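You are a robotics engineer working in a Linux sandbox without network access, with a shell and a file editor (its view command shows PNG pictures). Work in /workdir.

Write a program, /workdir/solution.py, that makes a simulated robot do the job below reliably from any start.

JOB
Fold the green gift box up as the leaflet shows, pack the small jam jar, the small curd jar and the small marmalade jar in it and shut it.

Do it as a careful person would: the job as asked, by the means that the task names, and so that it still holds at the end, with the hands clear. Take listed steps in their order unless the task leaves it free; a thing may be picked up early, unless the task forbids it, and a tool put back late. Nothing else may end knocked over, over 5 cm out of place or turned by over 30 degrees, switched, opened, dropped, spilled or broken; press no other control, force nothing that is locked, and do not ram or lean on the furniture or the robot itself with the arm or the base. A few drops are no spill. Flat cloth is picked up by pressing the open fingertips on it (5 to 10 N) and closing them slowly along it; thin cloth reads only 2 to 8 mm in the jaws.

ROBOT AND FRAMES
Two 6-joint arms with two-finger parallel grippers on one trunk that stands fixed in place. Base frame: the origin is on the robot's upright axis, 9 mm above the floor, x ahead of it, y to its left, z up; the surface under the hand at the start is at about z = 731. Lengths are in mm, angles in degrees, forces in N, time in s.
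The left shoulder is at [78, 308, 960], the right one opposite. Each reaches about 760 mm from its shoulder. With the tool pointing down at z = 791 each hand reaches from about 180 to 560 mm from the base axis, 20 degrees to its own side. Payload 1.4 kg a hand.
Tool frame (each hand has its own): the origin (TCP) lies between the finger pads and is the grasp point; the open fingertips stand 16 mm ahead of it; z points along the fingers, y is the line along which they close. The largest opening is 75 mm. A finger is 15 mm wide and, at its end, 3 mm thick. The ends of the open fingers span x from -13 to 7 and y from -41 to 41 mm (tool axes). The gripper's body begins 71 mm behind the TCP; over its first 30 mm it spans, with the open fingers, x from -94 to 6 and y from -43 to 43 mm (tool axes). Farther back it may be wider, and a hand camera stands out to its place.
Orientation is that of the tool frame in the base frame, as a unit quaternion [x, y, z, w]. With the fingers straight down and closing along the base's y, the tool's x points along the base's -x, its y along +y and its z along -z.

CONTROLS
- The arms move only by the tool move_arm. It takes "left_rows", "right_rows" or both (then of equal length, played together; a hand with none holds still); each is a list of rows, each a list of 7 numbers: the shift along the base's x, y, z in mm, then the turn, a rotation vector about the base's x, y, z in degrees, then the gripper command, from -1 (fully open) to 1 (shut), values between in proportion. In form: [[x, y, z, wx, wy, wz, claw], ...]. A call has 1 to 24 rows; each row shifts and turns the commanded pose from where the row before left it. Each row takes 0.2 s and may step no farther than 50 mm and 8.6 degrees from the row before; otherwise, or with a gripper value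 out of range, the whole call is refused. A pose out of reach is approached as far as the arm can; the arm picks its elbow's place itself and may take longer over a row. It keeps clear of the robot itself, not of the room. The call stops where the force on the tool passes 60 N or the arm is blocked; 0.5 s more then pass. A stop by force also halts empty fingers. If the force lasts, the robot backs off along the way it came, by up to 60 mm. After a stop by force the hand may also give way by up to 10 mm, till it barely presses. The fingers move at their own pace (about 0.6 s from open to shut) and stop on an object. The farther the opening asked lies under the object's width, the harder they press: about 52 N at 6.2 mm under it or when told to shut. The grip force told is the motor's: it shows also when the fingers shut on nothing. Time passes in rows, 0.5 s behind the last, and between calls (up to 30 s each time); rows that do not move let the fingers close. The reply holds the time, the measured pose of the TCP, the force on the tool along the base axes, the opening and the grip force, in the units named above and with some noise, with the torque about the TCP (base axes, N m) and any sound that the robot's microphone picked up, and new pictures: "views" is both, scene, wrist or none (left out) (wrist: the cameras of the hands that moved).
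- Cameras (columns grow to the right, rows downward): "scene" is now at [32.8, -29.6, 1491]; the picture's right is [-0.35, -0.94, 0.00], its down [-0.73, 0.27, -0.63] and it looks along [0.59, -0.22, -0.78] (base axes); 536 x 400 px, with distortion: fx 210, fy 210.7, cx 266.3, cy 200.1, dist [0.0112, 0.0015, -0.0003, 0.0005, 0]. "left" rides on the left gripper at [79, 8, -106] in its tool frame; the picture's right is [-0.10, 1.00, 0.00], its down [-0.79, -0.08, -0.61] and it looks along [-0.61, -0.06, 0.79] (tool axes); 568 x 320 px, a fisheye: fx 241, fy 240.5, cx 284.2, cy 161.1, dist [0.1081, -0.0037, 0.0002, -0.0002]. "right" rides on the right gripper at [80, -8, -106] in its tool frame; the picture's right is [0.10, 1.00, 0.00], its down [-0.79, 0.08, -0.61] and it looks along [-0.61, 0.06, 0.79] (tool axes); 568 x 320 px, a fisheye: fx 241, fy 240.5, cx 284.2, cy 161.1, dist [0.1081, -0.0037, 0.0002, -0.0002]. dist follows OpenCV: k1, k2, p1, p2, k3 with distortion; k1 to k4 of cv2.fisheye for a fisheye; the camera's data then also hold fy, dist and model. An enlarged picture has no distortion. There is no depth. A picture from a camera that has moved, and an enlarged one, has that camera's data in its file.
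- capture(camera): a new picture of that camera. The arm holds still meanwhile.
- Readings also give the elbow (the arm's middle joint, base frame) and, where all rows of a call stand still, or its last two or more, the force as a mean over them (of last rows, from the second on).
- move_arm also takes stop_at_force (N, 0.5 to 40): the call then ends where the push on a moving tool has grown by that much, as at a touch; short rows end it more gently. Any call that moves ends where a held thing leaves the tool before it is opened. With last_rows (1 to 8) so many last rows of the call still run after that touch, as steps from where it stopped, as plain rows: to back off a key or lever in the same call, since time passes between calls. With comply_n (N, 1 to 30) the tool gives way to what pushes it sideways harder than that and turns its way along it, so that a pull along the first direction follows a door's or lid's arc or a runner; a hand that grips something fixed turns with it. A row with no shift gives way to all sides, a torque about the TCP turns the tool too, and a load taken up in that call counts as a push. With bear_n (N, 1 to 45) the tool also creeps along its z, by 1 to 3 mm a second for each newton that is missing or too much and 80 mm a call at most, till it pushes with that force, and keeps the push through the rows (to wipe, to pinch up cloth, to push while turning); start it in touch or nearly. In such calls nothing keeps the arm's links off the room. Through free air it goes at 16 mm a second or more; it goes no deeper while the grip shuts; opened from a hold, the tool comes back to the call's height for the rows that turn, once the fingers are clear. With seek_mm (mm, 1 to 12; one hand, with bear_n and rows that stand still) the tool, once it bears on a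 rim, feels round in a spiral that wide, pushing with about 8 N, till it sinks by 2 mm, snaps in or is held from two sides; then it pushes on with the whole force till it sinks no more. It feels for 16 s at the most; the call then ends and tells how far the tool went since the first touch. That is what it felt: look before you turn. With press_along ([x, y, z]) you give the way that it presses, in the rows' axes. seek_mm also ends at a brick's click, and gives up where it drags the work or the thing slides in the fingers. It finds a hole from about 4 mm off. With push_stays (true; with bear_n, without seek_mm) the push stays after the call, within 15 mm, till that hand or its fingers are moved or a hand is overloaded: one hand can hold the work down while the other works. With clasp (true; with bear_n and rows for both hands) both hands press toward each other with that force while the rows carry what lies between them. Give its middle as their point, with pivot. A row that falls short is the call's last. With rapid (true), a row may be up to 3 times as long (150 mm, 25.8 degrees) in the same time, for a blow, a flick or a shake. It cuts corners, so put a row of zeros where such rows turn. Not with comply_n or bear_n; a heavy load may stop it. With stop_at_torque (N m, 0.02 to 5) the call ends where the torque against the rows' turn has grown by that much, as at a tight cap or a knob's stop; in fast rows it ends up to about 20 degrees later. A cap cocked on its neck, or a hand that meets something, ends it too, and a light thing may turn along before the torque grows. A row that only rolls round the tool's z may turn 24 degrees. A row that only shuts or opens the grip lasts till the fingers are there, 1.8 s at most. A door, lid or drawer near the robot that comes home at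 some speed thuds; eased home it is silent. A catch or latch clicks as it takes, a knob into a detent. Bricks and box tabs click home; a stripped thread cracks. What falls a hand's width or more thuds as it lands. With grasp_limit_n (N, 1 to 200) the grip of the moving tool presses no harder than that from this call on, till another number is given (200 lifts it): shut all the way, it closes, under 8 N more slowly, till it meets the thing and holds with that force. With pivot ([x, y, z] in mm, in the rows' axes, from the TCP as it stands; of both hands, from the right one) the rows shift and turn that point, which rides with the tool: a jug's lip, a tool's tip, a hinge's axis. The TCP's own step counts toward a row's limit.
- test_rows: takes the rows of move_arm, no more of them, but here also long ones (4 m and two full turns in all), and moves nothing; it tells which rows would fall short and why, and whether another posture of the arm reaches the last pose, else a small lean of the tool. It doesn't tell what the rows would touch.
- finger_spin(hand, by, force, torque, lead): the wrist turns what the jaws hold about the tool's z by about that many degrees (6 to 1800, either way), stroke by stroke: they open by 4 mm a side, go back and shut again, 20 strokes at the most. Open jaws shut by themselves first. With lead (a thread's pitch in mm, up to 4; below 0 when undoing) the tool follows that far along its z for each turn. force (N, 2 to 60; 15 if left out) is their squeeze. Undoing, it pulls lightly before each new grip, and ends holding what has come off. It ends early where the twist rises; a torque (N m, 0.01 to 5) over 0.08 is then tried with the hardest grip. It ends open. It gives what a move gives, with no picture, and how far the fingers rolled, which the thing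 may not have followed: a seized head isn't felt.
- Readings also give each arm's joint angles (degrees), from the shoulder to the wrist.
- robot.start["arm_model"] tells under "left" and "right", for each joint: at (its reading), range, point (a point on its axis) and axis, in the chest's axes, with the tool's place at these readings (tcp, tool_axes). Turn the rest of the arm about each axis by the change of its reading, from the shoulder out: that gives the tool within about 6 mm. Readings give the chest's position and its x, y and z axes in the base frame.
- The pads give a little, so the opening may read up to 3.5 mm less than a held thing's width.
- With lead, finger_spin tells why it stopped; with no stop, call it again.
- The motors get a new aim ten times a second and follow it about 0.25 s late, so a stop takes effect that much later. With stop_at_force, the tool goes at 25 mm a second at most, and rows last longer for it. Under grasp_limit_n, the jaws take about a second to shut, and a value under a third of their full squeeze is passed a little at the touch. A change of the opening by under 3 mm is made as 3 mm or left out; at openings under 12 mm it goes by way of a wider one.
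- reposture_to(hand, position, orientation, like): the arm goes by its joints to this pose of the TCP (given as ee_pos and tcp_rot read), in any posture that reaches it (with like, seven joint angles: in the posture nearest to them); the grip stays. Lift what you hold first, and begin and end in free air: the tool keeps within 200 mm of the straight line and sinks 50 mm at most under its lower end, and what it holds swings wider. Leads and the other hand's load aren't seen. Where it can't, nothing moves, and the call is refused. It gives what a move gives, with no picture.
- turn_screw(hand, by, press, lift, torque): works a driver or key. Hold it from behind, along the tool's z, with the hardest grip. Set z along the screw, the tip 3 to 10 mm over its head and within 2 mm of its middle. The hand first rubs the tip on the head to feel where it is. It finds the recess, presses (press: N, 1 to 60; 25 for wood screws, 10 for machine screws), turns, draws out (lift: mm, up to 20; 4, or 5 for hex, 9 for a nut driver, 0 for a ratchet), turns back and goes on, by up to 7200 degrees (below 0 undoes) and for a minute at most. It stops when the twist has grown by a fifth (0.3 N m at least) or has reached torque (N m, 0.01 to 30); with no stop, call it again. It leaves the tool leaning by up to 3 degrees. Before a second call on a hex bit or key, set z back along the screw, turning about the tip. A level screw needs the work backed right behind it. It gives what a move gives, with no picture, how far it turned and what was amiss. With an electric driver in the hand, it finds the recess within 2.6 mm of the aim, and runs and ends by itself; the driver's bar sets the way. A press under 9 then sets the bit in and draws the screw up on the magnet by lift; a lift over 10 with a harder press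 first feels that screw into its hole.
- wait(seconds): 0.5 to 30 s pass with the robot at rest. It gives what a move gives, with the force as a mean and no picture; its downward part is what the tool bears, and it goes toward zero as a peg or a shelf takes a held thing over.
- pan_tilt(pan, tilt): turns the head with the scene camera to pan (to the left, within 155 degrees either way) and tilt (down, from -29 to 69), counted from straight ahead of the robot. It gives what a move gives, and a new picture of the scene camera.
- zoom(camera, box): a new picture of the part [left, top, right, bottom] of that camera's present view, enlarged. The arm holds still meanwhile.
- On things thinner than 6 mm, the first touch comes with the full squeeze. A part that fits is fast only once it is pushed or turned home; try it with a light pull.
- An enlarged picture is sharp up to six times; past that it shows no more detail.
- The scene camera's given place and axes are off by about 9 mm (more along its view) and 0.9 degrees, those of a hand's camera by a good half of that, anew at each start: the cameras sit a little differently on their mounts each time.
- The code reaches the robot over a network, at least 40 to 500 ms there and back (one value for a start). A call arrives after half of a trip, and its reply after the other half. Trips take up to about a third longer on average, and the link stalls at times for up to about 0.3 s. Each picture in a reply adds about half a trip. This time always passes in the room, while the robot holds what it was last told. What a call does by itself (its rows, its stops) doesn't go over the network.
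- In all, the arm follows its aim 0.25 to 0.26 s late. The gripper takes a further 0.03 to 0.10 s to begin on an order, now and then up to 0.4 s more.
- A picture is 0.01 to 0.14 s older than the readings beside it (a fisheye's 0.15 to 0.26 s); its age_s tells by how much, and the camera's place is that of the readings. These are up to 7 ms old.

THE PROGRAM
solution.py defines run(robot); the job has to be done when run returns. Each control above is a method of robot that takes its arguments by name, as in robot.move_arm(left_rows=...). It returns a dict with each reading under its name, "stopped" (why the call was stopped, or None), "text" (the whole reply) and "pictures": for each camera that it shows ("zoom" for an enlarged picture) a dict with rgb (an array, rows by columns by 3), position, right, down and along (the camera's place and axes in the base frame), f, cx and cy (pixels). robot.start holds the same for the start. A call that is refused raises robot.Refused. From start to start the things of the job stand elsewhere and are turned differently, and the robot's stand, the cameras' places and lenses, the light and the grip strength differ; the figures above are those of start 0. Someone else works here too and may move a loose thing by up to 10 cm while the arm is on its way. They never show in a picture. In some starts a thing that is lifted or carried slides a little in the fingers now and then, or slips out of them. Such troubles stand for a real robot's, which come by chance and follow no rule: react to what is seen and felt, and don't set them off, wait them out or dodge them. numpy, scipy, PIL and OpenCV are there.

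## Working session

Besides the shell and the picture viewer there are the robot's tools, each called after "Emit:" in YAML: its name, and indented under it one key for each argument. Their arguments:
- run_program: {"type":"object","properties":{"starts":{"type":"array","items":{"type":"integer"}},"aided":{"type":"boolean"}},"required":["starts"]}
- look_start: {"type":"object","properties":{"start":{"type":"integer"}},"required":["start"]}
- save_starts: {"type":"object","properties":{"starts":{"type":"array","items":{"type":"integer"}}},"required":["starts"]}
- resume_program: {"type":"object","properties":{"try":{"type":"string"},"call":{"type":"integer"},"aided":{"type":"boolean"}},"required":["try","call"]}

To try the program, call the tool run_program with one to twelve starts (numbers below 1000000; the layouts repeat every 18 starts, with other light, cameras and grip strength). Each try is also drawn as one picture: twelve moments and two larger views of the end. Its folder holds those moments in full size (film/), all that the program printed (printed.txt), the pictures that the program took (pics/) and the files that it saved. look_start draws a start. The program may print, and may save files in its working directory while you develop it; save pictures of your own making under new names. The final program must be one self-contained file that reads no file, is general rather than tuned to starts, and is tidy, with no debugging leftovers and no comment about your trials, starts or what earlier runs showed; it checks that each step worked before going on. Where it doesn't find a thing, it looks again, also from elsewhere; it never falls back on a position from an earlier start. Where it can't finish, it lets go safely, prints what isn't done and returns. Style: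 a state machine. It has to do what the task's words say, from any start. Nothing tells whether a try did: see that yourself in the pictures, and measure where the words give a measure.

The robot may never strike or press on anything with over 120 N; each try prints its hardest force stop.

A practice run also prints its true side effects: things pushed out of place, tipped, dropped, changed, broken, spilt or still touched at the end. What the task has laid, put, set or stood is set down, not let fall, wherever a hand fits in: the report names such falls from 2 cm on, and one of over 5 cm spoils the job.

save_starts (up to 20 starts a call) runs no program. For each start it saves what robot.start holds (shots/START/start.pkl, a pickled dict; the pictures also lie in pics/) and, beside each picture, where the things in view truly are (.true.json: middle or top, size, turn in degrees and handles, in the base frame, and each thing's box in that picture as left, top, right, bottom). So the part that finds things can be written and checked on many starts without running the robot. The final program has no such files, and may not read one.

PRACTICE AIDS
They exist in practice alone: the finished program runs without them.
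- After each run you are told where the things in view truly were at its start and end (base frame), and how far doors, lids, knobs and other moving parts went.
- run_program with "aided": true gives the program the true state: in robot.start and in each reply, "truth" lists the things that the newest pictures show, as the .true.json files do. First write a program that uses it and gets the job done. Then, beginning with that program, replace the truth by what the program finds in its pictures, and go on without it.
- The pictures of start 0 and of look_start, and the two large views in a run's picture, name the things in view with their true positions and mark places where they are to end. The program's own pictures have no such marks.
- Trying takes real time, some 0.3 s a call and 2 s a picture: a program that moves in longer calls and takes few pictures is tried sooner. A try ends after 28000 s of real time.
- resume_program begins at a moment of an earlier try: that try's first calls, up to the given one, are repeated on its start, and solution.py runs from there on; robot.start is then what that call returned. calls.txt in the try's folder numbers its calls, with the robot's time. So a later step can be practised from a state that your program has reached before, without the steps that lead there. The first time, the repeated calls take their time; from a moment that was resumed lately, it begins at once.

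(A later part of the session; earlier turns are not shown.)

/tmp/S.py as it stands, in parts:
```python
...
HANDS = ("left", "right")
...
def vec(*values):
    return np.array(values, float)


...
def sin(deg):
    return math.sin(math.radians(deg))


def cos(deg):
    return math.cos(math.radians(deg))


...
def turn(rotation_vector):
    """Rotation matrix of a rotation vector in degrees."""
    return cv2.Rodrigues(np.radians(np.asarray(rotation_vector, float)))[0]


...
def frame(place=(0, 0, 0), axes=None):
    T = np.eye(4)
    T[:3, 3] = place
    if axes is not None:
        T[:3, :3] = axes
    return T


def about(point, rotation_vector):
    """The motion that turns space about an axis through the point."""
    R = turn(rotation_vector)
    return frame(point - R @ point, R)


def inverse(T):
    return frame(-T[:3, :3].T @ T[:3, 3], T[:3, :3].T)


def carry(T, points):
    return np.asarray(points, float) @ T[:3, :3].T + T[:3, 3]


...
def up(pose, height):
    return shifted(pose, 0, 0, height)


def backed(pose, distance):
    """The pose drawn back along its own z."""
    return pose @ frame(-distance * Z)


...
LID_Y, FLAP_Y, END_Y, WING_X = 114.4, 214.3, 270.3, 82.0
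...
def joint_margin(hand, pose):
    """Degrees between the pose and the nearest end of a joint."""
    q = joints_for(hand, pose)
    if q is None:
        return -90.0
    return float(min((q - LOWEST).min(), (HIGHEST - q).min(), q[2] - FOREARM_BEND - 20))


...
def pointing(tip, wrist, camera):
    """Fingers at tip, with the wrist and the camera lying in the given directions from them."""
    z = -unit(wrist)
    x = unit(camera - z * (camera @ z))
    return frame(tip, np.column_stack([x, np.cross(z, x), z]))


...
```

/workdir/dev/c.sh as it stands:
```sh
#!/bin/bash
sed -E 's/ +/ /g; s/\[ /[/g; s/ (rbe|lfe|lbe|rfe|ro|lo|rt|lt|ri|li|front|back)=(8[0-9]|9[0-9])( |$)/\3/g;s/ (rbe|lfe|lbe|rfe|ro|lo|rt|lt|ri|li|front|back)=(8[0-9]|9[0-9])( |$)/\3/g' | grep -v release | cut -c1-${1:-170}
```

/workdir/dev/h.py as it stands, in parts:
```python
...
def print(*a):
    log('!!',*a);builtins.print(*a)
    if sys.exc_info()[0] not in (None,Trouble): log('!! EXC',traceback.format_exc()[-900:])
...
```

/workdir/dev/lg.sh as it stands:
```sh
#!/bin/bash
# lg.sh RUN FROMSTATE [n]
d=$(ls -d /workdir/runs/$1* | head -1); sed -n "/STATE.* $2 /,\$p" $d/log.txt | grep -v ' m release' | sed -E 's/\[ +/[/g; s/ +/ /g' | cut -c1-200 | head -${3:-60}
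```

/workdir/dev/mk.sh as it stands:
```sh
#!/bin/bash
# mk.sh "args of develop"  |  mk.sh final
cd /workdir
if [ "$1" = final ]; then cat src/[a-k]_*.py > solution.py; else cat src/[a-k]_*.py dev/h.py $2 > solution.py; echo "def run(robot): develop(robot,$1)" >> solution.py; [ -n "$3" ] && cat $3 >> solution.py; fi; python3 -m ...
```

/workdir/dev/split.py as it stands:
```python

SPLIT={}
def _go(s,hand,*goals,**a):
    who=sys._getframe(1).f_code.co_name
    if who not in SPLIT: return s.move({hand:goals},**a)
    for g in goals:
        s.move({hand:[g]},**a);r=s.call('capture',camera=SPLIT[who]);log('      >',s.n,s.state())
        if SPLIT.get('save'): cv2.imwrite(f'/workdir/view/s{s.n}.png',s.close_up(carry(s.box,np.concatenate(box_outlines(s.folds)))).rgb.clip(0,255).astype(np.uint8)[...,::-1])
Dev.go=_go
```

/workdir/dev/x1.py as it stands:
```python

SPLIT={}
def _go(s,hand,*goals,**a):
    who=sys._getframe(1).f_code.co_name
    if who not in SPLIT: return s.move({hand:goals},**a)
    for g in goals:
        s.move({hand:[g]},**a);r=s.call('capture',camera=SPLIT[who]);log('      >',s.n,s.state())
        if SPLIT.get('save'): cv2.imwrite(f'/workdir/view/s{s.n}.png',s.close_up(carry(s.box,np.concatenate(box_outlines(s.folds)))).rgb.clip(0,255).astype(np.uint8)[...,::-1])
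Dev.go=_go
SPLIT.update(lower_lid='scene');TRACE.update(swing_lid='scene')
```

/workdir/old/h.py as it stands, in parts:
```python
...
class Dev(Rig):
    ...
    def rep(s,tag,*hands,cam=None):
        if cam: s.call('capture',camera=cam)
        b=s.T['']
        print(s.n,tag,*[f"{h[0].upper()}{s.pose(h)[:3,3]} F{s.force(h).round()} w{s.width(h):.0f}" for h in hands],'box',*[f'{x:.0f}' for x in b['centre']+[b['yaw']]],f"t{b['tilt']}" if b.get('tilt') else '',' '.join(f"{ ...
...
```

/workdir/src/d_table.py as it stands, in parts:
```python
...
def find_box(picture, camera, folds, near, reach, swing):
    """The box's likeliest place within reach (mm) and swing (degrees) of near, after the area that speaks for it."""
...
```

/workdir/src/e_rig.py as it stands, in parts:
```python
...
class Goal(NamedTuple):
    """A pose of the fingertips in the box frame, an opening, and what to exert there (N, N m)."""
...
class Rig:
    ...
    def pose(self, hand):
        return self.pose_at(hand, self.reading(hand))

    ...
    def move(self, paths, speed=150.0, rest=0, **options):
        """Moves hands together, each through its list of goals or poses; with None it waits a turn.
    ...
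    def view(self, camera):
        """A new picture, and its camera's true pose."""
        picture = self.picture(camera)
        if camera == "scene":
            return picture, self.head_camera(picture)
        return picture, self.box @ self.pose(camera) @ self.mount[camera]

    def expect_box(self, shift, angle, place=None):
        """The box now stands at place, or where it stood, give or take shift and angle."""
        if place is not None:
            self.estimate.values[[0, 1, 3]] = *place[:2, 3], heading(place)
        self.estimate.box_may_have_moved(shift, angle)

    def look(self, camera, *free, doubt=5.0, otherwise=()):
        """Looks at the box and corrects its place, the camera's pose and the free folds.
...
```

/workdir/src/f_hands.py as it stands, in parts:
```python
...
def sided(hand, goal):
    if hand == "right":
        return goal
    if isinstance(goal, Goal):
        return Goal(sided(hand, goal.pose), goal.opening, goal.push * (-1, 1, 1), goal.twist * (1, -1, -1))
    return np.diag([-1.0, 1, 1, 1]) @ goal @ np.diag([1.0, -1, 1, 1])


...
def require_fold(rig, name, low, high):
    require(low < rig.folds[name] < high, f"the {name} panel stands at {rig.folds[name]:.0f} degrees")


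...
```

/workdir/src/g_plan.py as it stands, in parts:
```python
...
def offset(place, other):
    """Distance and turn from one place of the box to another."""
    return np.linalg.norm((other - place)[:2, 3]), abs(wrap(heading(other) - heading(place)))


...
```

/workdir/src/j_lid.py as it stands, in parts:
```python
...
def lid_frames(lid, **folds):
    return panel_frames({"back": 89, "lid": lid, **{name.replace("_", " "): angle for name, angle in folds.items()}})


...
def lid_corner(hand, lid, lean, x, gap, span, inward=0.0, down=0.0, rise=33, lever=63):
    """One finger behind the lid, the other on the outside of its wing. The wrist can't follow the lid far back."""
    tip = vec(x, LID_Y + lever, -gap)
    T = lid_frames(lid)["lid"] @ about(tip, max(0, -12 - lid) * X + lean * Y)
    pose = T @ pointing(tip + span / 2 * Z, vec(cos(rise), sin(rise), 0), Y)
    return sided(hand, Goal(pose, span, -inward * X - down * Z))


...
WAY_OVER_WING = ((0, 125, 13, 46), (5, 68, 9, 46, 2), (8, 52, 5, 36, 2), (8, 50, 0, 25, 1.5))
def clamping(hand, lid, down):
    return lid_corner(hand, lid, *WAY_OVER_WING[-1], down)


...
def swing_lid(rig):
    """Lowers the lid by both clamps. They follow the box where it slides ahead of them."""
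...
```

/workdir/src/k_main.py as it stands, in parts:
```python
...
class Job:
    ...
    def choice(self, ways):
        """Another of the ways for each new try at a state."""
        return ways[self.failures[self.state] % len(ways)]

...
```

View /workdir/view/a.png

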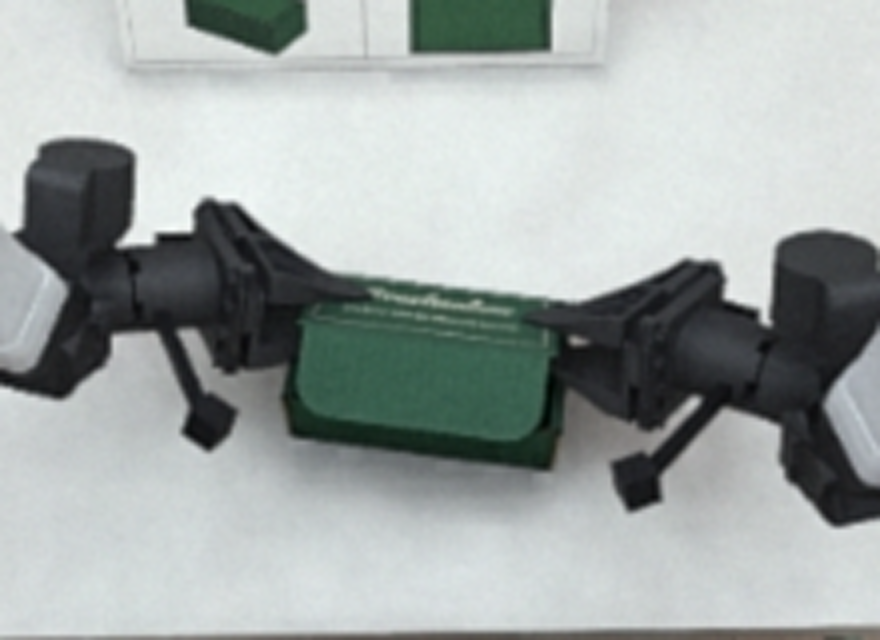

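```bash
cd /workdir && grep -n -A4 'def offset\|def remoteness' src/*.py | cut -d- -f3-; python3 - <<'E'
import sys; sys.path.insert(0,'dev'); from ed import F
f=F('j_')
f.cut('''def swing_lid''','''def lead_wings_in''','''def swing_lid(rig):
    """Lowers the lid by both clamps. They follow the box where it slides ahead of them."""
    for start in (2, 45, 45):
        rig.move({hand: [clamping(hand, lid, 3) for lid in np.linspace(start, 62, 5)] for hand in HANDS}, speed=80)
        rig.folds["lid"], before = 55, rig.box
        rig.expect_box(8, 3, find_box(*rig.view("scene"), rig.folds, before, 70, 18)[1])
        rig.look("scene")
        if offset(rig.box, before)[0] < 10:
            break
    rig.move({hand: [clamping(hand, 56, 3)] for hand in HANDS}, speed=80)


''')
f=F('k_')
f.rep('''            for goal in (pose, Goal(pose, opening), backed(pose, 50), up(backed(pose, 50), 70)):
''','''            clear = backed(pose, 110 if barbed else 50)
            for goal in (pose, Goal(pose, opening), clear, up(clear, 70)):
''')
E
dev/mk.sh "resume=('146_start95',512),until='SQUARE',most=1" dev/x1.py
```

```text
src/g_plan.py:21:def offset(place, other):
    """Distance and turn from one place of the box to another."""
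    return np.linalg.norm((other - place)[:2, 3]), abs(wrap(heading(other) - heading(place)))



src/g_plan.py:128:def remoteness(place, target):
    return math.hypot(*vec(*offset(place, target)) * (1, 4))


def possible_slides(table, blank, target, style):
```

Emit:
resume_program:
  try: "146_start95"
  call: 512
  aided: true

```text
start 95: the program ran to its end; ended at 1201 s after 54 calls; force stops 0; side effects: none; picture: runs/153_start95/film.png
truly, at the start (base frame, mm): green gift box middle [425.0, 128.0, 737.0], turned 39.0 degrees; small jam jar middle [357.0, 434.0, 755.0], turned 6.0 degrees; green gift box inside top [422.0, 131.0, 738.0], turned 39.0 degrees; small curd jar middle [539.0, 411.0, 755.0], turned 66.0 degrees; small marmalade jar middle [448.0, -106.0, 755.0], turned -112.0 degrees; green gift box left inner wall middle [274.0, 7.0, 737.0], turned to -0.0 degrees (shut 90.0, open 0.0); green gift box left wall top middle [300.0, 28.0, 737.0], turned to -0.0 degrees (shut 90.0, open 0.0); green gift box left outer wall middle [327.0, 50.0, 737.0], turned to -0.0 degrees (shut 90.0, open 0.0); green gift box left front ear middle [388.0, -6.0, 737.0], turned to -0.0 degrees (shut 90.0, open 0.0); green gift box left back ear middle [286.0, 121.0, 737.0], turned to 0.0 degrees (shut 90.0, open 0.0); green gift box lid middle [321.0, 256.0, 737.0], turned to -0.0 degrees (shut 90.0, open 0.0); green gift box tuck flap middle [273.0, 317.0, 737.0], turned to -0.0 degrees (shut 90.0, open 0.0); green gift box left lid wing middle [240.0, 190.0, 737.0], turned to 0.0 degrees (shut 90.0, open 0.0); green gift box back wall middle [372.0, 193.0, 737.0], turned to -0.0 degrees (shut 90.0, open 0.0); green gift box right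 lid wing middle [403.0, 322.0, 737.0], turned to 0.0 degrees (shut 90.0, open 0.0); green gift box front wall middle [477.0, 64.0, 737.0], turned to 0.0 degrees (shut 90.0, open 0.0)
truly, at the end (base frame, mm): green gift box middle [317.0, 6.0, 737.0], turned -102.0 degrees; small jam jar middle [327.0, 52.0, 758.0], turned -118.0 degrees; green gift box inside top [321.0, 6.0, 738.0], turned -102.0 degrees; small curd jar middle [302.0, 0.0, 758.0], turned -48.0 degrees; small marmalade jar middle [305.0, -50.0, 758.0], turned -64.0 degrees; green gift box left lid wing middle [347.0, 84.0, 840.0], turned to 90.1 degrees (shut 90.0, open 0.0); green gift box tuck flap middle [309.0, 8.0, 897.0], turned to 66.1 degrees (shut 90.0, open 0.0); green gift box right lid wing middle [313.0, -80.0, 840.0], turned to 81.4 degrees (shut 90.0, open 0.0); green gift box left wall top middle [335.0, 95.0, 800.0], turned to 94.1 degrees (shut 90.0, open 0.0); green gift box right wall top middle [299.0, -82.0, 800.0], turned to 94.4 degrees (shut 90.0, open 0.0); green gift box lid middle [352.0, -1.0, 847.0], turned to 17.8 degrees (shut 90.0, open 0.0); green gift box left outer wall middle [336.0, 98.0, 769.0], turned to 89.6 degrees (shut 90.0, open 0.0); green gift box left inner wall middle [335.0, 91.0, 769.0], turned to 85.2 degrees (shut 90.0, open 0.0); green gift box left front ear middle [307.0, 100.0, 767.0], turned to 89.5 degrees (shut 90.0, open 0.0); green gift box right outer wall middle [299.0, -85.0, 769.0], turned to 89.6 degrees (shut 90.0, open 0.0); green gift box right inner wall middle [300.0, -78.0, 769.0], turned to 85.0 degrees (shut 90.0, open 0.0)
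truly, parts that move: green gift box left inner wall turns from 90 (shut) to 0 (open) degrees: -0 at the start, -0 to 85.2 on the way, 85.2 at the end; green gift box left wall top turns from 90 (shut) to 0 (open) degrees: -0 at the start, -0 to 94.2 on the way, 94.1 at the end; green gift box left outer wall turns from 90 (shut) to 0 (open) degrees: -0 at the start, -0 to 90.4 on the way, 89.6 at the end; green gift box left front ear turns from 90 (shut) to 0 (open) degrees: -0 at the start, -0 to 90 on the way, 89.5 at the end; green gift box left back ear turns from 90 (shut) to 0 (open) degrees: 0 at the start, 0 to 89.5 on the way, 89.5 at the end; green gift box lid turns from 90 (shut) to 0 (open) degrees: -0 at the start, -12.6 to 50.3 on the way, 17.8 at the end; green gift box tuck flap turns from 90 (shut) to 0 (open) degrees: -0 at the start, -0 to 66.6 on the way, 66.1 at the end; green gift box left lid wing turns from 90 (shut) to 0 (open) degrees: 0 at the start, 0 to 151 on the way, 90.1 at the end
Trying to lower the lid with its wings inside: the box doesn't look as it should.
```

```bash
cd /workdir && sed -n '/look lead_wings_in/,$p' runs/153*/log.txt | dev/c.sh 150
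```

```text
 540 look lead_wings_in r #10 80/97 err[0.1 1.5] -1.0 lid=-7/-10 rw=148/140
 541 m swing_lid L[-52 -9 81] lag[0 2 5] F[2 0 -2] w23.8 R[52 -10 82] lag[-1 2 3] F[-1 1 -2] w24.8
 > 542 box 396 -12 -96 lw=151 rw=139 lid=50 flap=66
 544 look swing_lid s #11 99/119 err[-1.7 -0. ] -1.4 rw=148/139
 545 m swing_lid L[-52 -10 80] lag[0 3 5] F[1 0 -2] w23.8 R[53 -10 80] lag[-1 2 5] F[-1 0 -2] w24.8
 > 546 box 374 -4 -96 lw=151 rw=138 ro=90 lid=50 flap=66
 548 look swing_lid s #12 107/121 err[-1.9 -0.4] -0.9 rw=148/138
 549 m swing_lid L[-52 -10 80] lag[1 2 5] F[1 0 -2] w23.8 R[52 -10 80] lag[-1 2 5] F[0 0 -2] w24.8
 > 550 box 350 4 -95 lw=151 rw=137 ro=90 lid=49 flap=66
 552 look swing_lid s #13 88/102 err[-2. 0.2] -1.2 rw=148/137
 553 m swing_lid L[-52 -7 84] lag[1 2 8] F[0 0 0] w23.8 R[54 -8 84] lag[-2 3 8] F[0 0 -1] w24.8
 > 554 box 325 10 -95 lw=150 rw=137 lid=44 lo=90 flap=66
 555 m unclamp_wing L[-190 -12 143] lag[0 -3 -3] F[0 0 0] w45.8
 556 look unclamp_wing l #14 116/169 err[-1.4 -3.7] -0.9 lid=39/40 lw=85/90 rw=148/136
 557 m press L[-88 -6 79] lag[0 2 1] F[1 0 -1] w0.0
 558 LOST press #16 [(77, 147), (74, 143)] box 327 11 -98 rw=136 lw=92 li=85 lid=40 flap=66
!! Trying to lower the lid with its wings inside: the box doesn't look as it should.
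END 566 State.RECOVER box 317 6 -102 lw=90 flap=66 rw=81 lid=18 ro=90 cpu 39
```

```bash
cd /workdir && python3 - <<'E'
import sys; sys.path.insert(0,'dev'); from ed import F
f=F('j_')
f.cut('''def swing_lid''','''def lead_wings_in''','')
f=F('j_')
f.rep('''    swing_lid(rig)
''','''    rig.move({side: [clamping(side, lid, 3) for lid in (2, 18, 34, 50, 64, 64, 64, 58)] for side in HANDS}, speed=60)
    rig.expect_box(10, 3)
''')
f.rep('''        way_in = [(lid, 20, 56, 2, 38, 1, 2.5), (lid - 2''','''        lever = carry(inverse(lid_frames(lid)["lid"]), rig.pose(hand)[:3, 3])[1] - LID_Y
        way_in = [(lid, 20, 56, 2, 38, 1, 2.5, 33, lever), (lid - 2''')
E
(cat dev/split.py; echo "SPLIT.update(lower_lid='scene');TRACE.update(lead_wings_in='scene')") > dev/x1.py
dev/mk.sh "resume=('146_start95',512),until='SQUARE',most=1" dev/x1.py
```

```text
(no output)
```

Emit:
resume_program:
  try: "146_start95"
  call: 512
  aided: true

```text
start 95: the program ran to its end; ended at 1219 s after 62 calls; force stops 0; side effects: none; picture: runs/154_start95/film.png
truly, at the start (base frame, mm): green gift box middle [425.0, 128.0, 737.0], turned 39.0 degrees; small jam jar middle [357.0, 434.0, 755.0], turned 6.0 degrees; green gift box inside top [422.0, 131.0, 738.0], turned 39.0 degrees; small curd jar middle [539.0, 411.0, 755.0], turned 66.0 degrees; small marmalade jar middle [448.0, -106.0, 755.0], turned -112.0 degrees; green gift box left inner wall middle [274.0, 7.0, 737.0], turned to -0.0 degrees (shut 90.0, open 0.0); green gift box left wall top middle [300.0, 28.0, 737.0], turned to -0.0 degrees (shut 90.0, open 0.0); green gift box left outer wall middle [327.0, 50.0, 737.0], turned to -0.0 degrees (shut 90.0, open 0.0); green gift box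 left front ear middle [388.0, -6.0, 737.0], turned to -0.0 degrees (shut 90.0, open 0.0); green gift box left back ear middle [286.0, 121.0, 737.0], turned to 0.0 degrees (shut 90.0, open 0.0); green gift box lid middle [321.0, 256.0, 737.0], turned to -0.0 degrees (shut 90.0, open 0.0); green gift box tuck flap middle [273.0, 317.0, 737.0], turned to -0.0 degrees (shut 90.0, open 0.0); green gift box left lid wing middle [240.0, 190.0, 737.0], turned to 0.0 degrees (shut 90.0, open 0.0); green gift box back wall middle [372.0, 193.0, 737.0], turned to -0.0 degrees (shut 90.0, open 0.0); green gift box right lid wing middle [403.0, 322.0, 737.0], turned to 0.0 degrees (shut 90.0, open 0.0); green gift box front wall middle [477.0, 64.0, 737.0], turned to 0.0 degrees (shut 90.0, open 0.0)
truly, at the end (base frame, mm): green gift box middle [365.0, 12.0, 737.0], turned -127.0 degrees; small jam jar middle [391.0, 53.0, 758.0], turned -144.0 degrees; green gift box inside top [368.0, 9.0, 738.0], turned -127.0 degrees; small curd jar middle [344.0, 16.0, 758.0], turned -74.0 degrees; small marmalade jar middle [328.0, -30.0, 758.0], turned -90.0 degrees; green gift box left lid wing middle [430.0, 66.0, 845.0], turned to 89.5 degrees (shut 90.0, open 0.0); green gift box tuck flap middle [370.0, 8.0, 905.0], turned to 66.0 degrees (shut 90.0, open 0.0); green gift box left wall top middle [419.0, 84.0, 800.0], turned to 94.7 degrees (shut 90.0, open 0.0); green gift box lid middle [399.0, -14.0, 849.0], turned to 10.2 degrees (shut 90.0, open 0.0); green gift box left outer wall middle [421.0, 87.0, 769.0], turned to 89.6 degrees (shut 90.0, open 0.0); green gift box left front ear middle [396.0, 101.0, 767.0], turned to 89.5 degrees (shut 90.0, open 0.0); green gift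 box left inner wall middle [417.0, 81.0, 769.0], turned to 84.6 degrees (shut 90.0, open 0.0); green gift box front wall middle [324.0, 43.0, 768.0], turned to 90.5 degrees (shut 90.0, open 0.0); green gift box back wall middle [406.0, -19.0, 768.0], turned to 90.0 degrees (shut 90.0, open 0.0); green gift box right lid wing middle [329.0, -69.0, 845.0], turned to 80.5 degrees (shut 90.0, open 0.0); green gift box right wall top middle [311.0, -60.0, 800.0], turned to 94.6 degrees (shut 90.0, open 0.0)
truly, parts that move: green gift box left inner wall turns from 90 (shut) to 0 (open) degrees: -0 at the start, -0 to 85.2 on the way, 84.6 at the end; green gift box left wall top turns from 90 (shut) to 0 (open) degrees: -0 at the start, -0 to 94.8 on the way, 94.7 at the end; green gift box left outer wall turns from 90 (shut) to 0 (open) degrees: -0 at the start, -0 to 90.4 on the way, 89.6 at the end; green gift box left front ear turns from 90 (shut) to 0 (open) degrees: -0 at the start, -0 to 90 on the way, 89.5 at the end; green gift box left back ear turns from 90 (shut) to 0 (open) degrees: 0 at the start, 0 to 89.5 on the way, 89.5 at the end; green gift box lid turns from 90 (shut) to 0 (open) degrees: -0 at the start, -13.2 to 48.1 on the way, 10.2 at the end; green gift box tuck flap turns from 90 (shut) to 0 (open) degrees: -0 at the start, -0 to 66.6 on the way, 66 at the end; green gift box left lid wing turns from 90 (shut) to 0 (open) degrees: 0 at the start, 0 to 150.1 on the way, 89.5 at the end
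Trying to lower the lid with its wings inside: the box doesn't look as it should.
```

```bash
cd /workdir && sed -n '/look lead_wings_in/,$p' runs/154*/log.txt | dev/c.sh 150
```

```text
 541 look lead_wings_in r #10 94/111 err[-1.1 0.9] -0.9 lid=-8/-10 rw=148/138
 542 m lead_wings_in L[-53 -8 82] lag[1 2 8] F[1 0 -1] w25.2 R[52 -8 84] lag[-1 2 5] F[-1 0 -2] w24.8
 > 543 box 399 -7 -98 lw=150 rw=138 lid=48 flap=66
 544 m unclamp_wing L[-191 -13 142] lag[1 -2 -2] F[0 0 0] w46.2
 545 look unclamp_wing l #11 157/222 err[-3. -4.1] -0.9 lid=43/44 lw=85/89 rw=148/137
 546 m press L[-88 -5 80] lag[0 1 0] F[1 0 -1] w0.0
 547 look press l #13 81/134 err[-1.3 -3.5] -0.5 rw=148/137
 548 m press L[-89 -6 65] lag[1 2 1] F[2 1 -3] w0.0
 549 m press L[-93 -6 62] lag[5 2 4] F[1 0 -27] w0.0
 550 m lower_lid R[62 18 84] lag[0 -3 1] F[1 -1 -2] w37.8
 > 551 box 399 -6 -101 rw=114 lw=89 ri=85 lid=34 flap=66
 552 m lower_lid R[86 0 109] lag[-4 -10 3] F[-1 -1 -1] w61.9
 > 553 box 395 -6 -103 lw=89 rw=83 ro=90 lid=26 flap=66
 554 m lower_lid R[80 -12 110] lag[-3 -11 3] F[0 -1 -1] w69.6
 > 555 box 386 -4 -110 lw=89 rw=83 lid=26 flap=66
 556 m lower_lid R[87 -21 58] lag[-10 -4 8] F[-1 -1 -1] w69.6
 > 557 box 363 8 -127 lw=89 rw=81 back=91 lid=22
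 558 m lower_lid R[85 -14 105] lag[-1 -1 -1] F[-1 0 0] w69.6
 > 559 box 363 8 -127 lw=89 rw=80 lid=16 ro=90 flap=66
 560 m lower_lid R[98 -8 117] lag[-1 -1 0] F[-1 0 0] w69.6
 > 561 box 363 8 -127 lw=89 rw=80 lid=16 flap=66
 562 m lower_lid R[166 20 118] lag[-1 -1 0] F[-1 0 0] w69.6
 > 563 box 363 8 -127 lw=89 lid=16 flap=66 rw=80
 564 m lower_lid R[190 -15 140] lag[0 0 0] F[0 0 0] w69.6
 > 565 box 363 8 -127 lw=89 lid=16 flap=66 rw=80
 566 LOST lower_lid #15 [(8, 290), (13, 220)] box 363 8 -127 lw=89 lid=16 flap=66 rw=80
!! Trying to lower the lid with its wings inside: the box doesn't look as it should.
END 574 State.RECOVER box 365 12 -127 lw=90 flap=66 lid=10 back=90 rw=80 cpu 43
```

```bash
cd /workdir && python3 - <<'E'
import sys; sys.path.insert(0,'dev'); from ed import F
f=F('j_')
f.rep('''inward=0.0, down=0.0, rise=33''','''inward=0.0, closing=0.0, rise=33''')
f.rep('''    return sided(hand, Goal(pose, span, -inward * X - down * Z))
''','''    return sided(hand, Goal(pose, span, -vec(inward, closing * cos(lid), closing * sin(lid))))
''')
f.rep('''    return lid_corner(hand, lid, *WAY_OVER_WING[-1], down)
''','''    goal = lid_corner(hand, lid, *WAY_OVER_WING[-1])
    return goal._replace(push=goal.push - down * Z)
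''')
f.rep('''np.clip(rig.folds["lid"], 32, 48)''','''np.clip(rig.folds["lid"] + 3, 38, 48)''')
f.rep('''[(lid, 20, 56, 2, 38, 1, 2.5, 33, lever), (lid - 2, 45, 60, 3, 62, 0, 2, 30, 76)]''','''[(lid, 20, 56, 2, 38, 1, 2.2, 33, lever), (lid - 2, 45, 60, 3, 62, 0, 1.6, 30, 76)]''')
f.rep('''[(48, 55, 48, 3, 70, 0, 2, 28, 88)''','''[(48, 55, 48, 3, 70, 0, 1.6, 28, 88)''')
E
dev/mk.sh "resume=('146_start95',512),until='SQUARE',most=1" dev/x1.py
```

```text
(no output)
```

Emit:
resume_program:
  try: "146_start95"
  call: 512
  aided: true

```text
start 95: the program ran to its end; ended at 1225 s after 62 calls; force stops 0; side effects: none; picture: runs/155_start95/film.png
truly, at the start (base frame, mm): green gift box middle [425.0, 128.0, 737.0], turned 39.0 degrees; small jam jar middle [357.0, 434.0, 755.0], turned 6.0 degrees; green gift box inside top [422.0, 131.0, 738.0], turned 39.0 degrees; small curd jar middle [539.0, 411.0, 755.0], turned 66.0 degrees; small marmalade jar middle [448.0, -106.0, 755.0], turned -112.0 degrees; green gift box left inner wall middle [274.0, 7.0, 737.0], turned to -0.0 degrees (shut 90.0, open 0.0); green gift box left wall top middle [300.0, 28.0, 737.0], turned to -0.0 degrees (shut 90.0, open 0.0); green gift box left outer wall middle [327.0, 50.0, 737.0], turned to -0.0 degrees (shut 90.0, open 0.0); green gift box left front ear middle [388.0, -6.0, 737.0], turned to -0.0 degrees (shut 90.0, open 0.0); green gift box left back ear middle [286.0, 121.0, 737.0], turned to 0.0 degrees (shut 90.0, open 0.0); green gift box lid middle [321.0, 256.0, 737.0], turned to -0.0 degrees (shut 90.0, open 0.0); green gift box tuck flap middle [273.0, 317.0, 737.0], turned to -0.0 degrees (shut 90.0, open 0.0); green gift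 box left lid wing middle [240.0, 190.0, 737.0], turned to 0.0 degrees (shut 90.0, open 0.0); green gift box back wall middle [372.0, 193.0, 737.0], turned to -0.0 degrees (shut 90.0, open 0.0); green gift box right lid wing middle [403.0, 322.0, 737.0], turned to 0.0 degrees (shut 90.0, open 0.0); green gift box front wall middle [477.0, 64.0, 737.0], turned to 0.0 degrees (shut 90.0, open 0.0)
truly, at the end (base frame, mm): green gift box middle [360.0, 22.0, 737.0], turned -129.0 degrees; small jam jar middle [388.0, 62.0, 758.0], turned -144.0 degrees; green gift box inside top [363.0, 19.0, 738.0], turned -129.0 degrees; small curd jar middle [341.0, 26.0, 758.0], turned -74.0 degrees; small marmalade jar middle [325.0, -20.0, 758.0], turned -90.0 degrees; green gift box left lid wing middle [428.0, 72.0, 846.0], turned to 91.1 degrees (shut 90.0, open 0.0); green gift box tuck flap middle [369.0, 15.0, 907.0], turned to 65.9 degrees (shut 90.0, open 0.0); green gift box left wall top middle [416.0, 92.0, 800.0], turned to 94.9 degrees (shut 90.0, open 0.0); green gift box lid middle [395.0, -6.0, 849.0], turned to 7.3 degrees (shut 90.0, open 0.0); green gift box left outer wall middle [418.0, 95.0, 769.0], turned to 89.6 degrees (shut 90.0, open 0.0); green gift box left inner wall middle [414.0, 89.0, 769.0], turned to 84.5 degrees (shut 90.0, open 0.0); green gift box left front ear middle [394.0, 110.0, 767.0], turned to 89.5 degrees (shut 90.0, open 0.0); green gift box front wall middle [320.0, 54.0, 768.0], turned to 90.5 degrees (shut 90.0, open 0.0); green gift box back wall middle [400.0, -10.0, 768.0], turned to 90.2 degrees (shut 90.0, open 0.0); green gift box right lid wing middle [323.0, -60.0, 846.0], turned to 77.9 degrees (shut 90.0, open 0.0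); green gift box right wall top middle [303.0, -49.0, 800.0], turned to 94.4 degrees (shut 90.0, open 0.0)
truly, parts that move: green gift box left inner wall turns from 90 (shut) to 0 (open) degrees: -0 at the start, -0 to 85.2 on the way, 84.5 at the end; green gift box left wall top turns from 90 (shut) to 0 (open) degrees: -0 at the start, -0 to 95 on the way, 94.9 at the end; green gift box left outer wall turns from 90 (shut) to 0 (open) degrees: -0 at the start, -0 to 90.4 on the way, 89.6 at the end; green gift box left front ear turns from 90 (shut) to 0 (open) degrees: -0 at the start, -0 to 90 on the way, 89.5 at the end; green gift box left back ear turns from 90 (shut) to 0 (open) degrees: 0 at the start, 0 to 89.5 on the way, 89.5 at the end; green gift box lid turns from 90 (shut) to 0 (open) degrees: -0 at the start, -12.7 to 44.5 on the way, 7.3 at the end; green gift box tuck flap turns from 90 (shut) to 0 (open) degrees: -0 at the start, -0 to 66.6 on the way, 65.9 at the end; green gift box left lid wing turns from 90 (shut) to 0 (open) degrees: 0 at the start, 0 to 152.8 on the way, 91.1 at the end
Trying to lower the lid with its wings inside: the box doesn't look as it should.
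```

```bash
cd /workdir && sed -n '/look lead_wings_in/,$p' $(ls -d runs/* | sort -V | tail -1)/log.txt | dev/c.sh 150
```

```text
 541 look lead_wings_in r #10 83/110 err[-0.1 0.4] -0.7 lid=-8/-10 rw=148/135
 542 m lead_wings_in L[-52 -8 82] lag[1 1 7] F[1 -1 -2] w25.2 R[53 -7 84] lag[-1 1 5] F[-1 0 -1] w24.8
 > 543 box 395 -3 -98 lw=153 rw=133 lid=44 flap=66
 544 m unclamp_wing L[-191 -14 141] lag[1 -1 -1] F[0 0 0] w45.5
 545 look unclamp_wing l #12 101/134 err[-3. -5.] -0.2 lid=33/34 lw=88/91 rw=148/132
 546 m press L[-88 -5 79] lag[0 1 1] F[1 0 -1] w0.0
 547 look press l #13 87/126 err[-1.7 -3.4] -0.2 rw=148/132
 548 m press L[-88 -6 65] lag[0 2 1] F[1 0 -3] w0.0
 549 m press L[-91 -6 61] lag[3 2 5] F[1 0 -26] w0.0
 550 m lower_lid R[61 19 87] lag[1 1 -3] F[-1 -1 -1] w36.0
 > 551 box 395 1 -104 rw=111 lw=91 lfe=90 lid=27 flap=66
 552 m lower_lid R[85 -4 117] lag[-3 -1 -1] F[-1 -1 -1] w62.6
 > 553 box 390 1 -107 lw=91 rw=82 rt=94 lid=23 flap=66
 554 m lower_lid R[78 -18 113] lag[-1 -5 0] F[-1 -1 -2] w69.6
 > 555 box 380 5 -114 lw=91 rw=83 rt=94 lid=26 flap=66
 556 m lower_lid R[88 -22 58] lag[-11 -3 8] F[-2 -1 -2] w69.6
 > 557 box 361 17 -130 lw=91 rw=79 back=91 lid=20
 558 m lower_lid R[85 -13 106] lag[-1 -2 -2] F[-2 0 -1] w69.6
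 > 559 box 361 17 -130 lw=91 rw=78 lid=12 ro=90
 560 m lower_lid R[97 -7 118] lag[0 -2 -1] F[-1 0 -1] w69.6
 > 561 box 361 17 -130 lw=91 rw=78 lid=12 flap=66
 562 m lower_lid R[165 20 119] lag[0 -1 0] F[-1 0 0] w69.6
 > 563 box 361 17 -130 lw=91 lid=12 flap=66 rw=78
 564 m lower_lid R[191 -15 141] lag[-1 0 -1] F[-1 1 -1] w69.6
 > 565 box 361 17 -130 lw=91 lid=12 flap=66 rw=78
 566 LOST lower_lid #15 [(11, 211), (27, 249)] box 361 17 -130 lw=91 lid=12 flap=66 rw=78
!! Trying to lower the lid with its wings inside: the box doesn't look as it should.
END 574 State.RECOVER box 360 22 -129 lw=91 flap=66 lid=7 front=90 rw=78 cpu 48
```

```bash
cd /workdir && grep -E 'look unclamp_wing l|look lower_lid|LOST lower_lid' runs/1{29,39,40,43,46}_start*/log.txt | sed -E 's/ +/ /g; s/runs.//; s/.log.txt//; s/#[0-9]+ //; s/err\[[^]]*\]//' | cut -c1-110; dev/lg.sh 146_start95 FLAP 40 | dev/c.sh 150 | head -30
```

```text
129_start55: 507 look lower_lid r 140/190  -0.0 lid=33/35 flap=62/65 rw=87/87
129_start56: 500 look lower_lid r 200/234  0.9 lid=32/34 flap=69/68 rw=88/87
129_start57: 530 look lower_lid r 192/221  -0.2 lid=34/35 flap=69/68 rw=88/87
129_start61: 521 look lower_lid r 174/215  0.8 lid=33/35 flap=65/66 rw=86/87
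129_start65: 488 look lower_lid r 203/251  -0.1 lid=35/36 flap=67/66 rw=88/87
129_start67: 458 look lower_lid r 215/241  0.8 lid=35/36 flap=70/68 rw=88/87
129_start68: 547 look lower_lid r 165/222  -1.6 lid=36/38 flap=63/63 rw=85/88
129_start71: 524 look lower_lid r 204/237  0.4 lid=35/37 flap=69/67 rw=87/88
129_start79: 509 look lower_lid r 219/250  0.8 lid=33/33 flap=69/68 rw=87/86
139_start72: 520 look unclamp_wing l 164/206  0.4 lid=49/50 lw=85/88
139_start72: 527 look lower_lid r 182/225  0.2 lid=41/42 flap=68/66 rw=85/88
139_start74: 507 look unclamp_wing l 179/205  -0.4 lid=53/53 lw=85/88
139_start74: 514 look lower_lid r 153/202  -0.9 lid=37/40 flap=71/69 rw=88/88
139_start75: 576 look unclamp_wing l 133/163  0.1 lid=54/54 lw=85/88
139_start75: 583 look lower_lid r 168/207  0.0 lid=41/42 flap=71/70 rw=88/88
139_start80: 859 look unclamp_wing l 131/177  -1.1 lid=53/53 lw=85/88
139_start80: 866 look lower_lid r 189/219  -1.1 lid=39/41 flap=67/66 rw=88/88
139_start81: 484 look unclamp_wing l 168/221  -0.6 lid=54/55 lw=85/88
139_start81: 491 look lower_lid r 200/234  -0.7 lid=39/40 flap=70/69 rw=88/88
139_start82: 543 look unclamp_wing l 131/165  -1.0 lid=53/54 lw=85/88
139_start82: 550 look lower_lid r 199/236  -0.8 lid=39/41 flap=70/68 rw=87/88
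139_start83: 484 look unclamp_wing l 180/209  -0.1 lid=52/54 lw=85/88
139_start83: 491 look lower_lid r 191/228  -0.1 lid=38/40 flap=68/66 rw=88/88
139_start84: 653 look unclamp_wing l 152/173  -1.5 lid=49/51 lw=85/88
139_start84: 660 look lower_lid r 189/222  -1.4 lid=37/40 flap=70/68 rw=88/88
139_start87: 463 look unclamp_wing l 124/161  -0.1 lid=49/49 lw=85/88
139_start87: 470 look lower_lid r 147/187  -0.5 lid=39/40 flap=69/68 rw=88/88
140_start59: 691 look unclamp_wing l 148/203  -0.7 lid=44/45 lw=85/86 lt=92/27 li=88/68
140_start75: 478 look unclamp_wing l 144/191  0.2 lid=51/52 lw=85/88
140_start75: 485 look lower_lid r 166/205  0.2 lid=41/42 flap=70/69 rw=88/88
140_start77: 1011 look unclamp_wing l 117/184  -0.0 lid=40/41 lw=86/88 lt=92/34 li=88/68
140_start77: 1075 look unclamp_wing l 132/196  -0.5 lid=48/47 lw=85/88 li=88/62
140_start77: 1101 look lower_lid r 162/223  -1.4 lid=44 flap=65 lbe=90/81 lo=86/-0 lt=92/20 li=88/41 rw=87/88
140_start80: 504 look unclamp_wing l 131/184  -0.6 lid=52/53 lw=85/88
140_start80: 511 look lower_lid r 188/215  -0.4 lid=40/41 flap=68/66 rw=88/88
140_start88: 527 look unclamp_wing l 103/143  0.2 lid=52/52 lw=85/88
140_start88: 534 look lower_lid r 175/208  -0.2 lid=40/41 flap=70/69 rw=88/88
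140_start89: 464 look unclamp_wing l 174/209  0.0 lid=54/56 lw=85
140_start89: 471 look lower_lid r 197/230  0.1 lid=39/40 flap=70/68 rw=88/88
140_start91: 507 look unclamp_wing l 42/68  7.2 lid=40/25 lw=85/43 rw=148/169
140_start93: 537 look unclamp_wing l 95/154  -0.4 lid=53/53 lw=85/88
140_start93: 544 look lower_lid r 152/198  -0.4 lid=43/45 flap=70/68 rw=88/88
143_start100: 589 look unclamp_wing l 161/195  -0.2 lid=46/46 lw=85/88
143_start100: 596 look lower_lid r 179/207  -0.4 lid=39/40 flap=69/67 rw=88/88
143_start101: 569 look unclamp_wing l 172/185  -0.6 lid=36/36 lw=88/89
143_start101: 576 look lower_lid r 128/182  -0.5 lid=20/20 flap=68/68 rw=88/86
143_start76: 559 look unclamp_wing l 151/168  -0.2 lid=39/38 lw=87/88
143_start76: 566 look lower_lid r 203/236  0.3 lid=27/28 flap=69/68 rw=88/86
143_start91: 493 look unclamp_wing l 100/164  0.7 lid=52/53 lw=85/88
143_start91: 500 look lower_lid r 170/208  0.1 lid=38/40 flap=69/67 rw=88/88
143_start94: 534 look unclamp_wing l 109/157  -0.5 lid=53/54 lw=85/88
143_start94: 541 look lower_lid r 168/207  -0.8 lid=38/40 flap=67/66 rw=88/88
143_start96: 544 look unclamp_wing l 142/202  0.6 lid=52/53 lw=85/88
143_start96: 551 look lower_lid r 194/219  0.2 lid=41/43 flap=68/66 rw=88/88
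143_start98: 532 look unclamp_wing l 139/181  0.4 lid=52/53 lw=85/88
143_start98: 539 look lower_lid r 156/202  -0.0 lid=41/42 flap=69/69 rw=88/88
146_start101: 755 look unclamp_wing l 143/171  -0.3 lid=36/36 lw=89/90
146_start101: 762 LOST lower_lid [(18, 283), (21, 269)] box 377 5 -117 lt=94 lw=89 lo=90 li=85 lfe=90 lid=8 fr
146_start101: 803 look unclamp_wing l 172/203  -0.5 lid=44/45 lw=89/90 rw=148/138
146_start101: 810 look lower_lid r 183/220  -1.1 lid=42/44 flap=59/58 rw=88/88
146_start103: 439 look unclamp_wing l 153/183  -0.6 lid=48/49 lw=85/88
146_start103: 446 look lower_lid r 159/196  -0.1 lid=38/40 flap=70/68 rw=88/88
146_start104: 497 look unclamp_wing l 167/204  -1.4 lid=51/52 lw=85/88
146_start104: 504 look lower_lid r 201/230  -1.3 lid=40/42 flap=70/68 rw=88/88
146_start76: 558 look unclamp_wing l 156/178  0.1 lid=40/38 lw=88/88
146_start76: 565 LOST lower_lid [(18, 230), (25, 265)] box 328 15 -127 lt=94 lw=85 lo=90 li=85 lfe=90 lbe=90 f
146_start76: 606 look unclamp_wing l 119/169  -0.5 lid=49/50 lw=85/88
146_start76: 613 look lower_lid r 190/218  0.2 lid=39/41 flap=70/68 rw=88/88
146_start95: 543 look unclamp_wing l 148/185  -0.4 lid=40/40 lw=88/90 rw=148/136
146_start95: 550 LOST lower_lid [(18, 224), (18, 231)] box 360 8 -129 lt=95 lw=90 li=84 lo=90 lid=10 front=91 
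146_start95: 591 look unclamp_wing l 95/145  -0.9 lid=49/49 lw=85/90
146_start95: 598 look lower_lid r 169/208  -1.2 lid=39/41 flap=68/66 rw=88/88
146_start97: 524 look unclamp_wing l 154/199  -0.3 lid=50/51 lw=85/88
146_start97: 531 look lower_lid r 188/219  -0.3 lid=39/41 flap=70/68 rw=88/88
STATE 479 FLAP box 416 -3 -91 rw=54 lw=54 flap=9 li=85 lid=-38
 480 m fold_flap L[-192 -15 139] lag[2 0 1] F[0 0 1] w36.0 R[191 -17 139] lag[-1 2 1] F[0 0 0] w36.0
 481 m press L[-87 -15 80] lag[0 1 0] F[1 0 -1] w0.0
 482 look press l #111 116/135 err[-1.2 -1.9] -1.4
 483 m press L[-88 -16 65] lag[1 2 1] F[1 0 -3] w0.0
 484 m press L[-91 -16 62] lag[4 2 4] F[2 0 -19] w0.0
 485 m fold_flap R[78 121 209] lag[2 1 -1] F[0 0 -1] w51.1
 486 look fold_flap r #112 250/275 err[-4.9 -2.1] -1.0 lid=-40/-38 flap=13/9
 487 m fold_flap R[40 113 153] lag[0 1 2] F[1 -1 1] w0.0
!! Trying to fold the tuck flap: the right hand has missed the card.
STATE 495 RECOVER box 419 -6 -91 lw=54 flap=11 rw=53 lbe=89 lid=-39
 496 m search_box L[-438 -186 241] lag[0 0 -1] F[0 0 0] w14.0 R[440 -140 240] lag[1 0 0] F[0 0 0] w14.0
 498 look search_box s #113 358/377 err[-3.5 -1.5] -0.7 lid=-40 flap=13
STATE 498 TURN box 419 -6 -91 rw=53 lfe=89 lw=54
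STATE 498 FLAP box 419 -6 -91 rw=53 lfe=89 lw=54
 499 m fold_flap L[-190 -16 138] lag[0 1 2] F[0 0 0] w14.0 R[191 -13 139] lag[-1 -2 1] F[-1 0 -1] w14.0
 500 m press L[-88 -15 80] lag[1 1 0] F[1 1 -2] w0.0
 501 look press l #117 115/137 err[-2.5 -2. ] -0.7
 502 m press L[-90 -15 65] lag[3 1 1] F[2 1 -4] w0.0
 503 m press L[-92 -16 62] lag[5 2 4] F[2 0 -20] w0.0
 504 m fold_flap R[80 123 208] lag[0 0 -1] F[-1 0 -1] w50.0
 505 look fold_flap r #118 249/272 err[-5. -1.3] -1.4 lid=-40/-39 flap=15/11
 506 m fold_flap R[36 120 165] lag[4 -5 -11] F[-1 1 -1] w2.1
 507 m fold_flap R[37 110 130] lag[3 0 -4] F[2 -1 0] w1.8
 508 m fold_flap R[67 0 232] lag[0 -1 -1] F[2 -3 1] w36.0
 509 m lift_off L[-91 -12 83] lag[-1 0 -1] F[-1 0 1] w0.0
 510 m lift_off L[-92 -11 123] lag[-1 0 -1] F[-1 0 1] w0.0
 511 m fold_flap L[-191 -17 138] lag[1 2 2] F[-1 0 1] w0.0 R[190 -14 141] lag[0 -1 -1] F[-1 0 0] w36.0
 512 look fold_flap r #119 251/274 err[-3.4 -1.8] -1.0 lid=-12/-12 flap=67/67
STATE 512 LID box 429 -9 -91 rw=53 lw=54 lo=90 flap=67 lid=-12
```

```bash
cd /workdir && python3 - <<'E'
import sys; sys.path.insert(0,'dev'); from ed import F
f=F('j_')
f.rep('''        lid = np.clip(rig.folds["lid"] + 3''','''        require_fold(rig, "lid", job.choice((42, 40, 34, 30)), 75)
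        lid = np.clip(rig.folds["lid"] + 3''')
E
cat > /tmp/t1.py <<'E'
import sys,glob
exec(''.join(open(f).read() for f in sorted(glob.glob('/workdir/src/[a-k]_*.py'))))
def grip(lid, angle, skew=0, back=0,side=42,x=40,cam=X):
    T = lid_frames(lid, flap=angle)["flap"] @ about(vec(0, END_Y - 12, 1.5), skew * X)
    return backed(T @ pointing((x, END_Y - 24, 1.5), vec(sin(side), cos(side), 0), cam), back)
for bx,yaw in ((390,-90),(420,-90),(450,-90),(420,-96),(420,-84)):
  box=frame((bx,0,735),turn(yaw*Z))
  print(bx,yaw)
  for side in (42,52,62,72):
    print('  ',side,[[round(joint_margin('right',box@grip(-38,9,s,b,side))) for b in (0,60)] for s in (0,15,30,45,59)],[round(joint_margin('right',box@grip(l,f,0,0,side))) for l,f in ((-45,40),(-48,70),(-52,100),(-60,128),(-10,64),(16,58))])
E
python3 /tmp/t1.py
```

```text
390 -90
   42 [[-90, -90], [-90, -90], [17, 8], [45, 44], [51, 48]] [7, 54, 48, 24, 34, 13]
   52 [[-90, -90], [-90, -90], [28, 22], [44, 41], [48, 44]] [22, 46, 47, 21, 32, 7]
   62 [[-90, -90], [12, -17], [29, 27], [33, 29], [36, 32]] [28, 35, 42, 19, 32, 3]
   72 [[7, -90], [17, 14], [20, 17], [23, 18], [25, 20]] [19, 24, 29, 18, 33, 1]
420 -90
   42 [[-90, -90], [-90, -90], [-90, -90], [32, 33], [50, 47]] [-90, 53, 47, 29, 40, 15]
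   52 [[-90, -90], [-90, -90], [9, -2], [39, 39], [47, 44]] [-3, 46, 46, 26, 39, 11]
   62 [[-90, -90], [-90, -90], [22, 14], [32, 29], [36, 31]] [17, 34, 41, 24, 39, 8]
   72 [[-90, -90], [11, -90], [19, 17], [22, 18], [24, 19]] [18, 24, 28, 23, 31, 6]
450 -90
   42 [[-90, -90], [-90, -90], [-90, -90], [16, 17], [43, 46]] [-90, 42, 46, 33, 46, 18]
   52 [[-90, -90], [-90, -90], [-90, -90], [25, 25], [46, 43]] [-90, 45, 45, 31, 45, 15]
   62 [[-90, -90], [-90, -90], [-4, -90], [31, 29], [35, 31]] [-90, 34, 39, 29, 43, 12]
   72 [[-90, -90], [-90, -90], [16, 0], [22, 18], [24, 19]] [11, 23, 27, 29, 30, 11]
420 -96
   42 [[-90, -90], [-90, -90], [12, 5], [41, 43], [55, 52]] [1, 58, 51, 27, 39, 16]
   52 [[-90, -90], [-90, -90], [27, 23], [46, 43], [51, 48]] [21, 49, 50, 22, 36, 10]
   62 [[-90, -90], [15, 0], [31, 28], [36, 32], [40, 35]] [29, 39, 47, 20, 35, 5]
   72 [[15, -90], [18, 16], [22, 18], [26, 21], [29, 23]] [21, 28, 34, 17, 35, 2]
420 -84
   42 [[-90, -90], [-90, -90], [-90, -90], [22, 20], [45, 41]] [-90, 46, 43, 31, 42, 16]
   52 [[-90, -90], [-90, -90], [-90, -90], [27, 25], [43, 38]] [-90, 42, 41, 30, 42, 13]
   62 [[-90, -90], [-90, -90], [-5, -90], [30, 27], [32, 28]] [-90, 31, 35, 30, 38, 12]
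   72 [[-90, -90], [-90, -90], [10, -90], [19, 16], [20, 16]] [4, 20, 23, 24, 24, 12]
```

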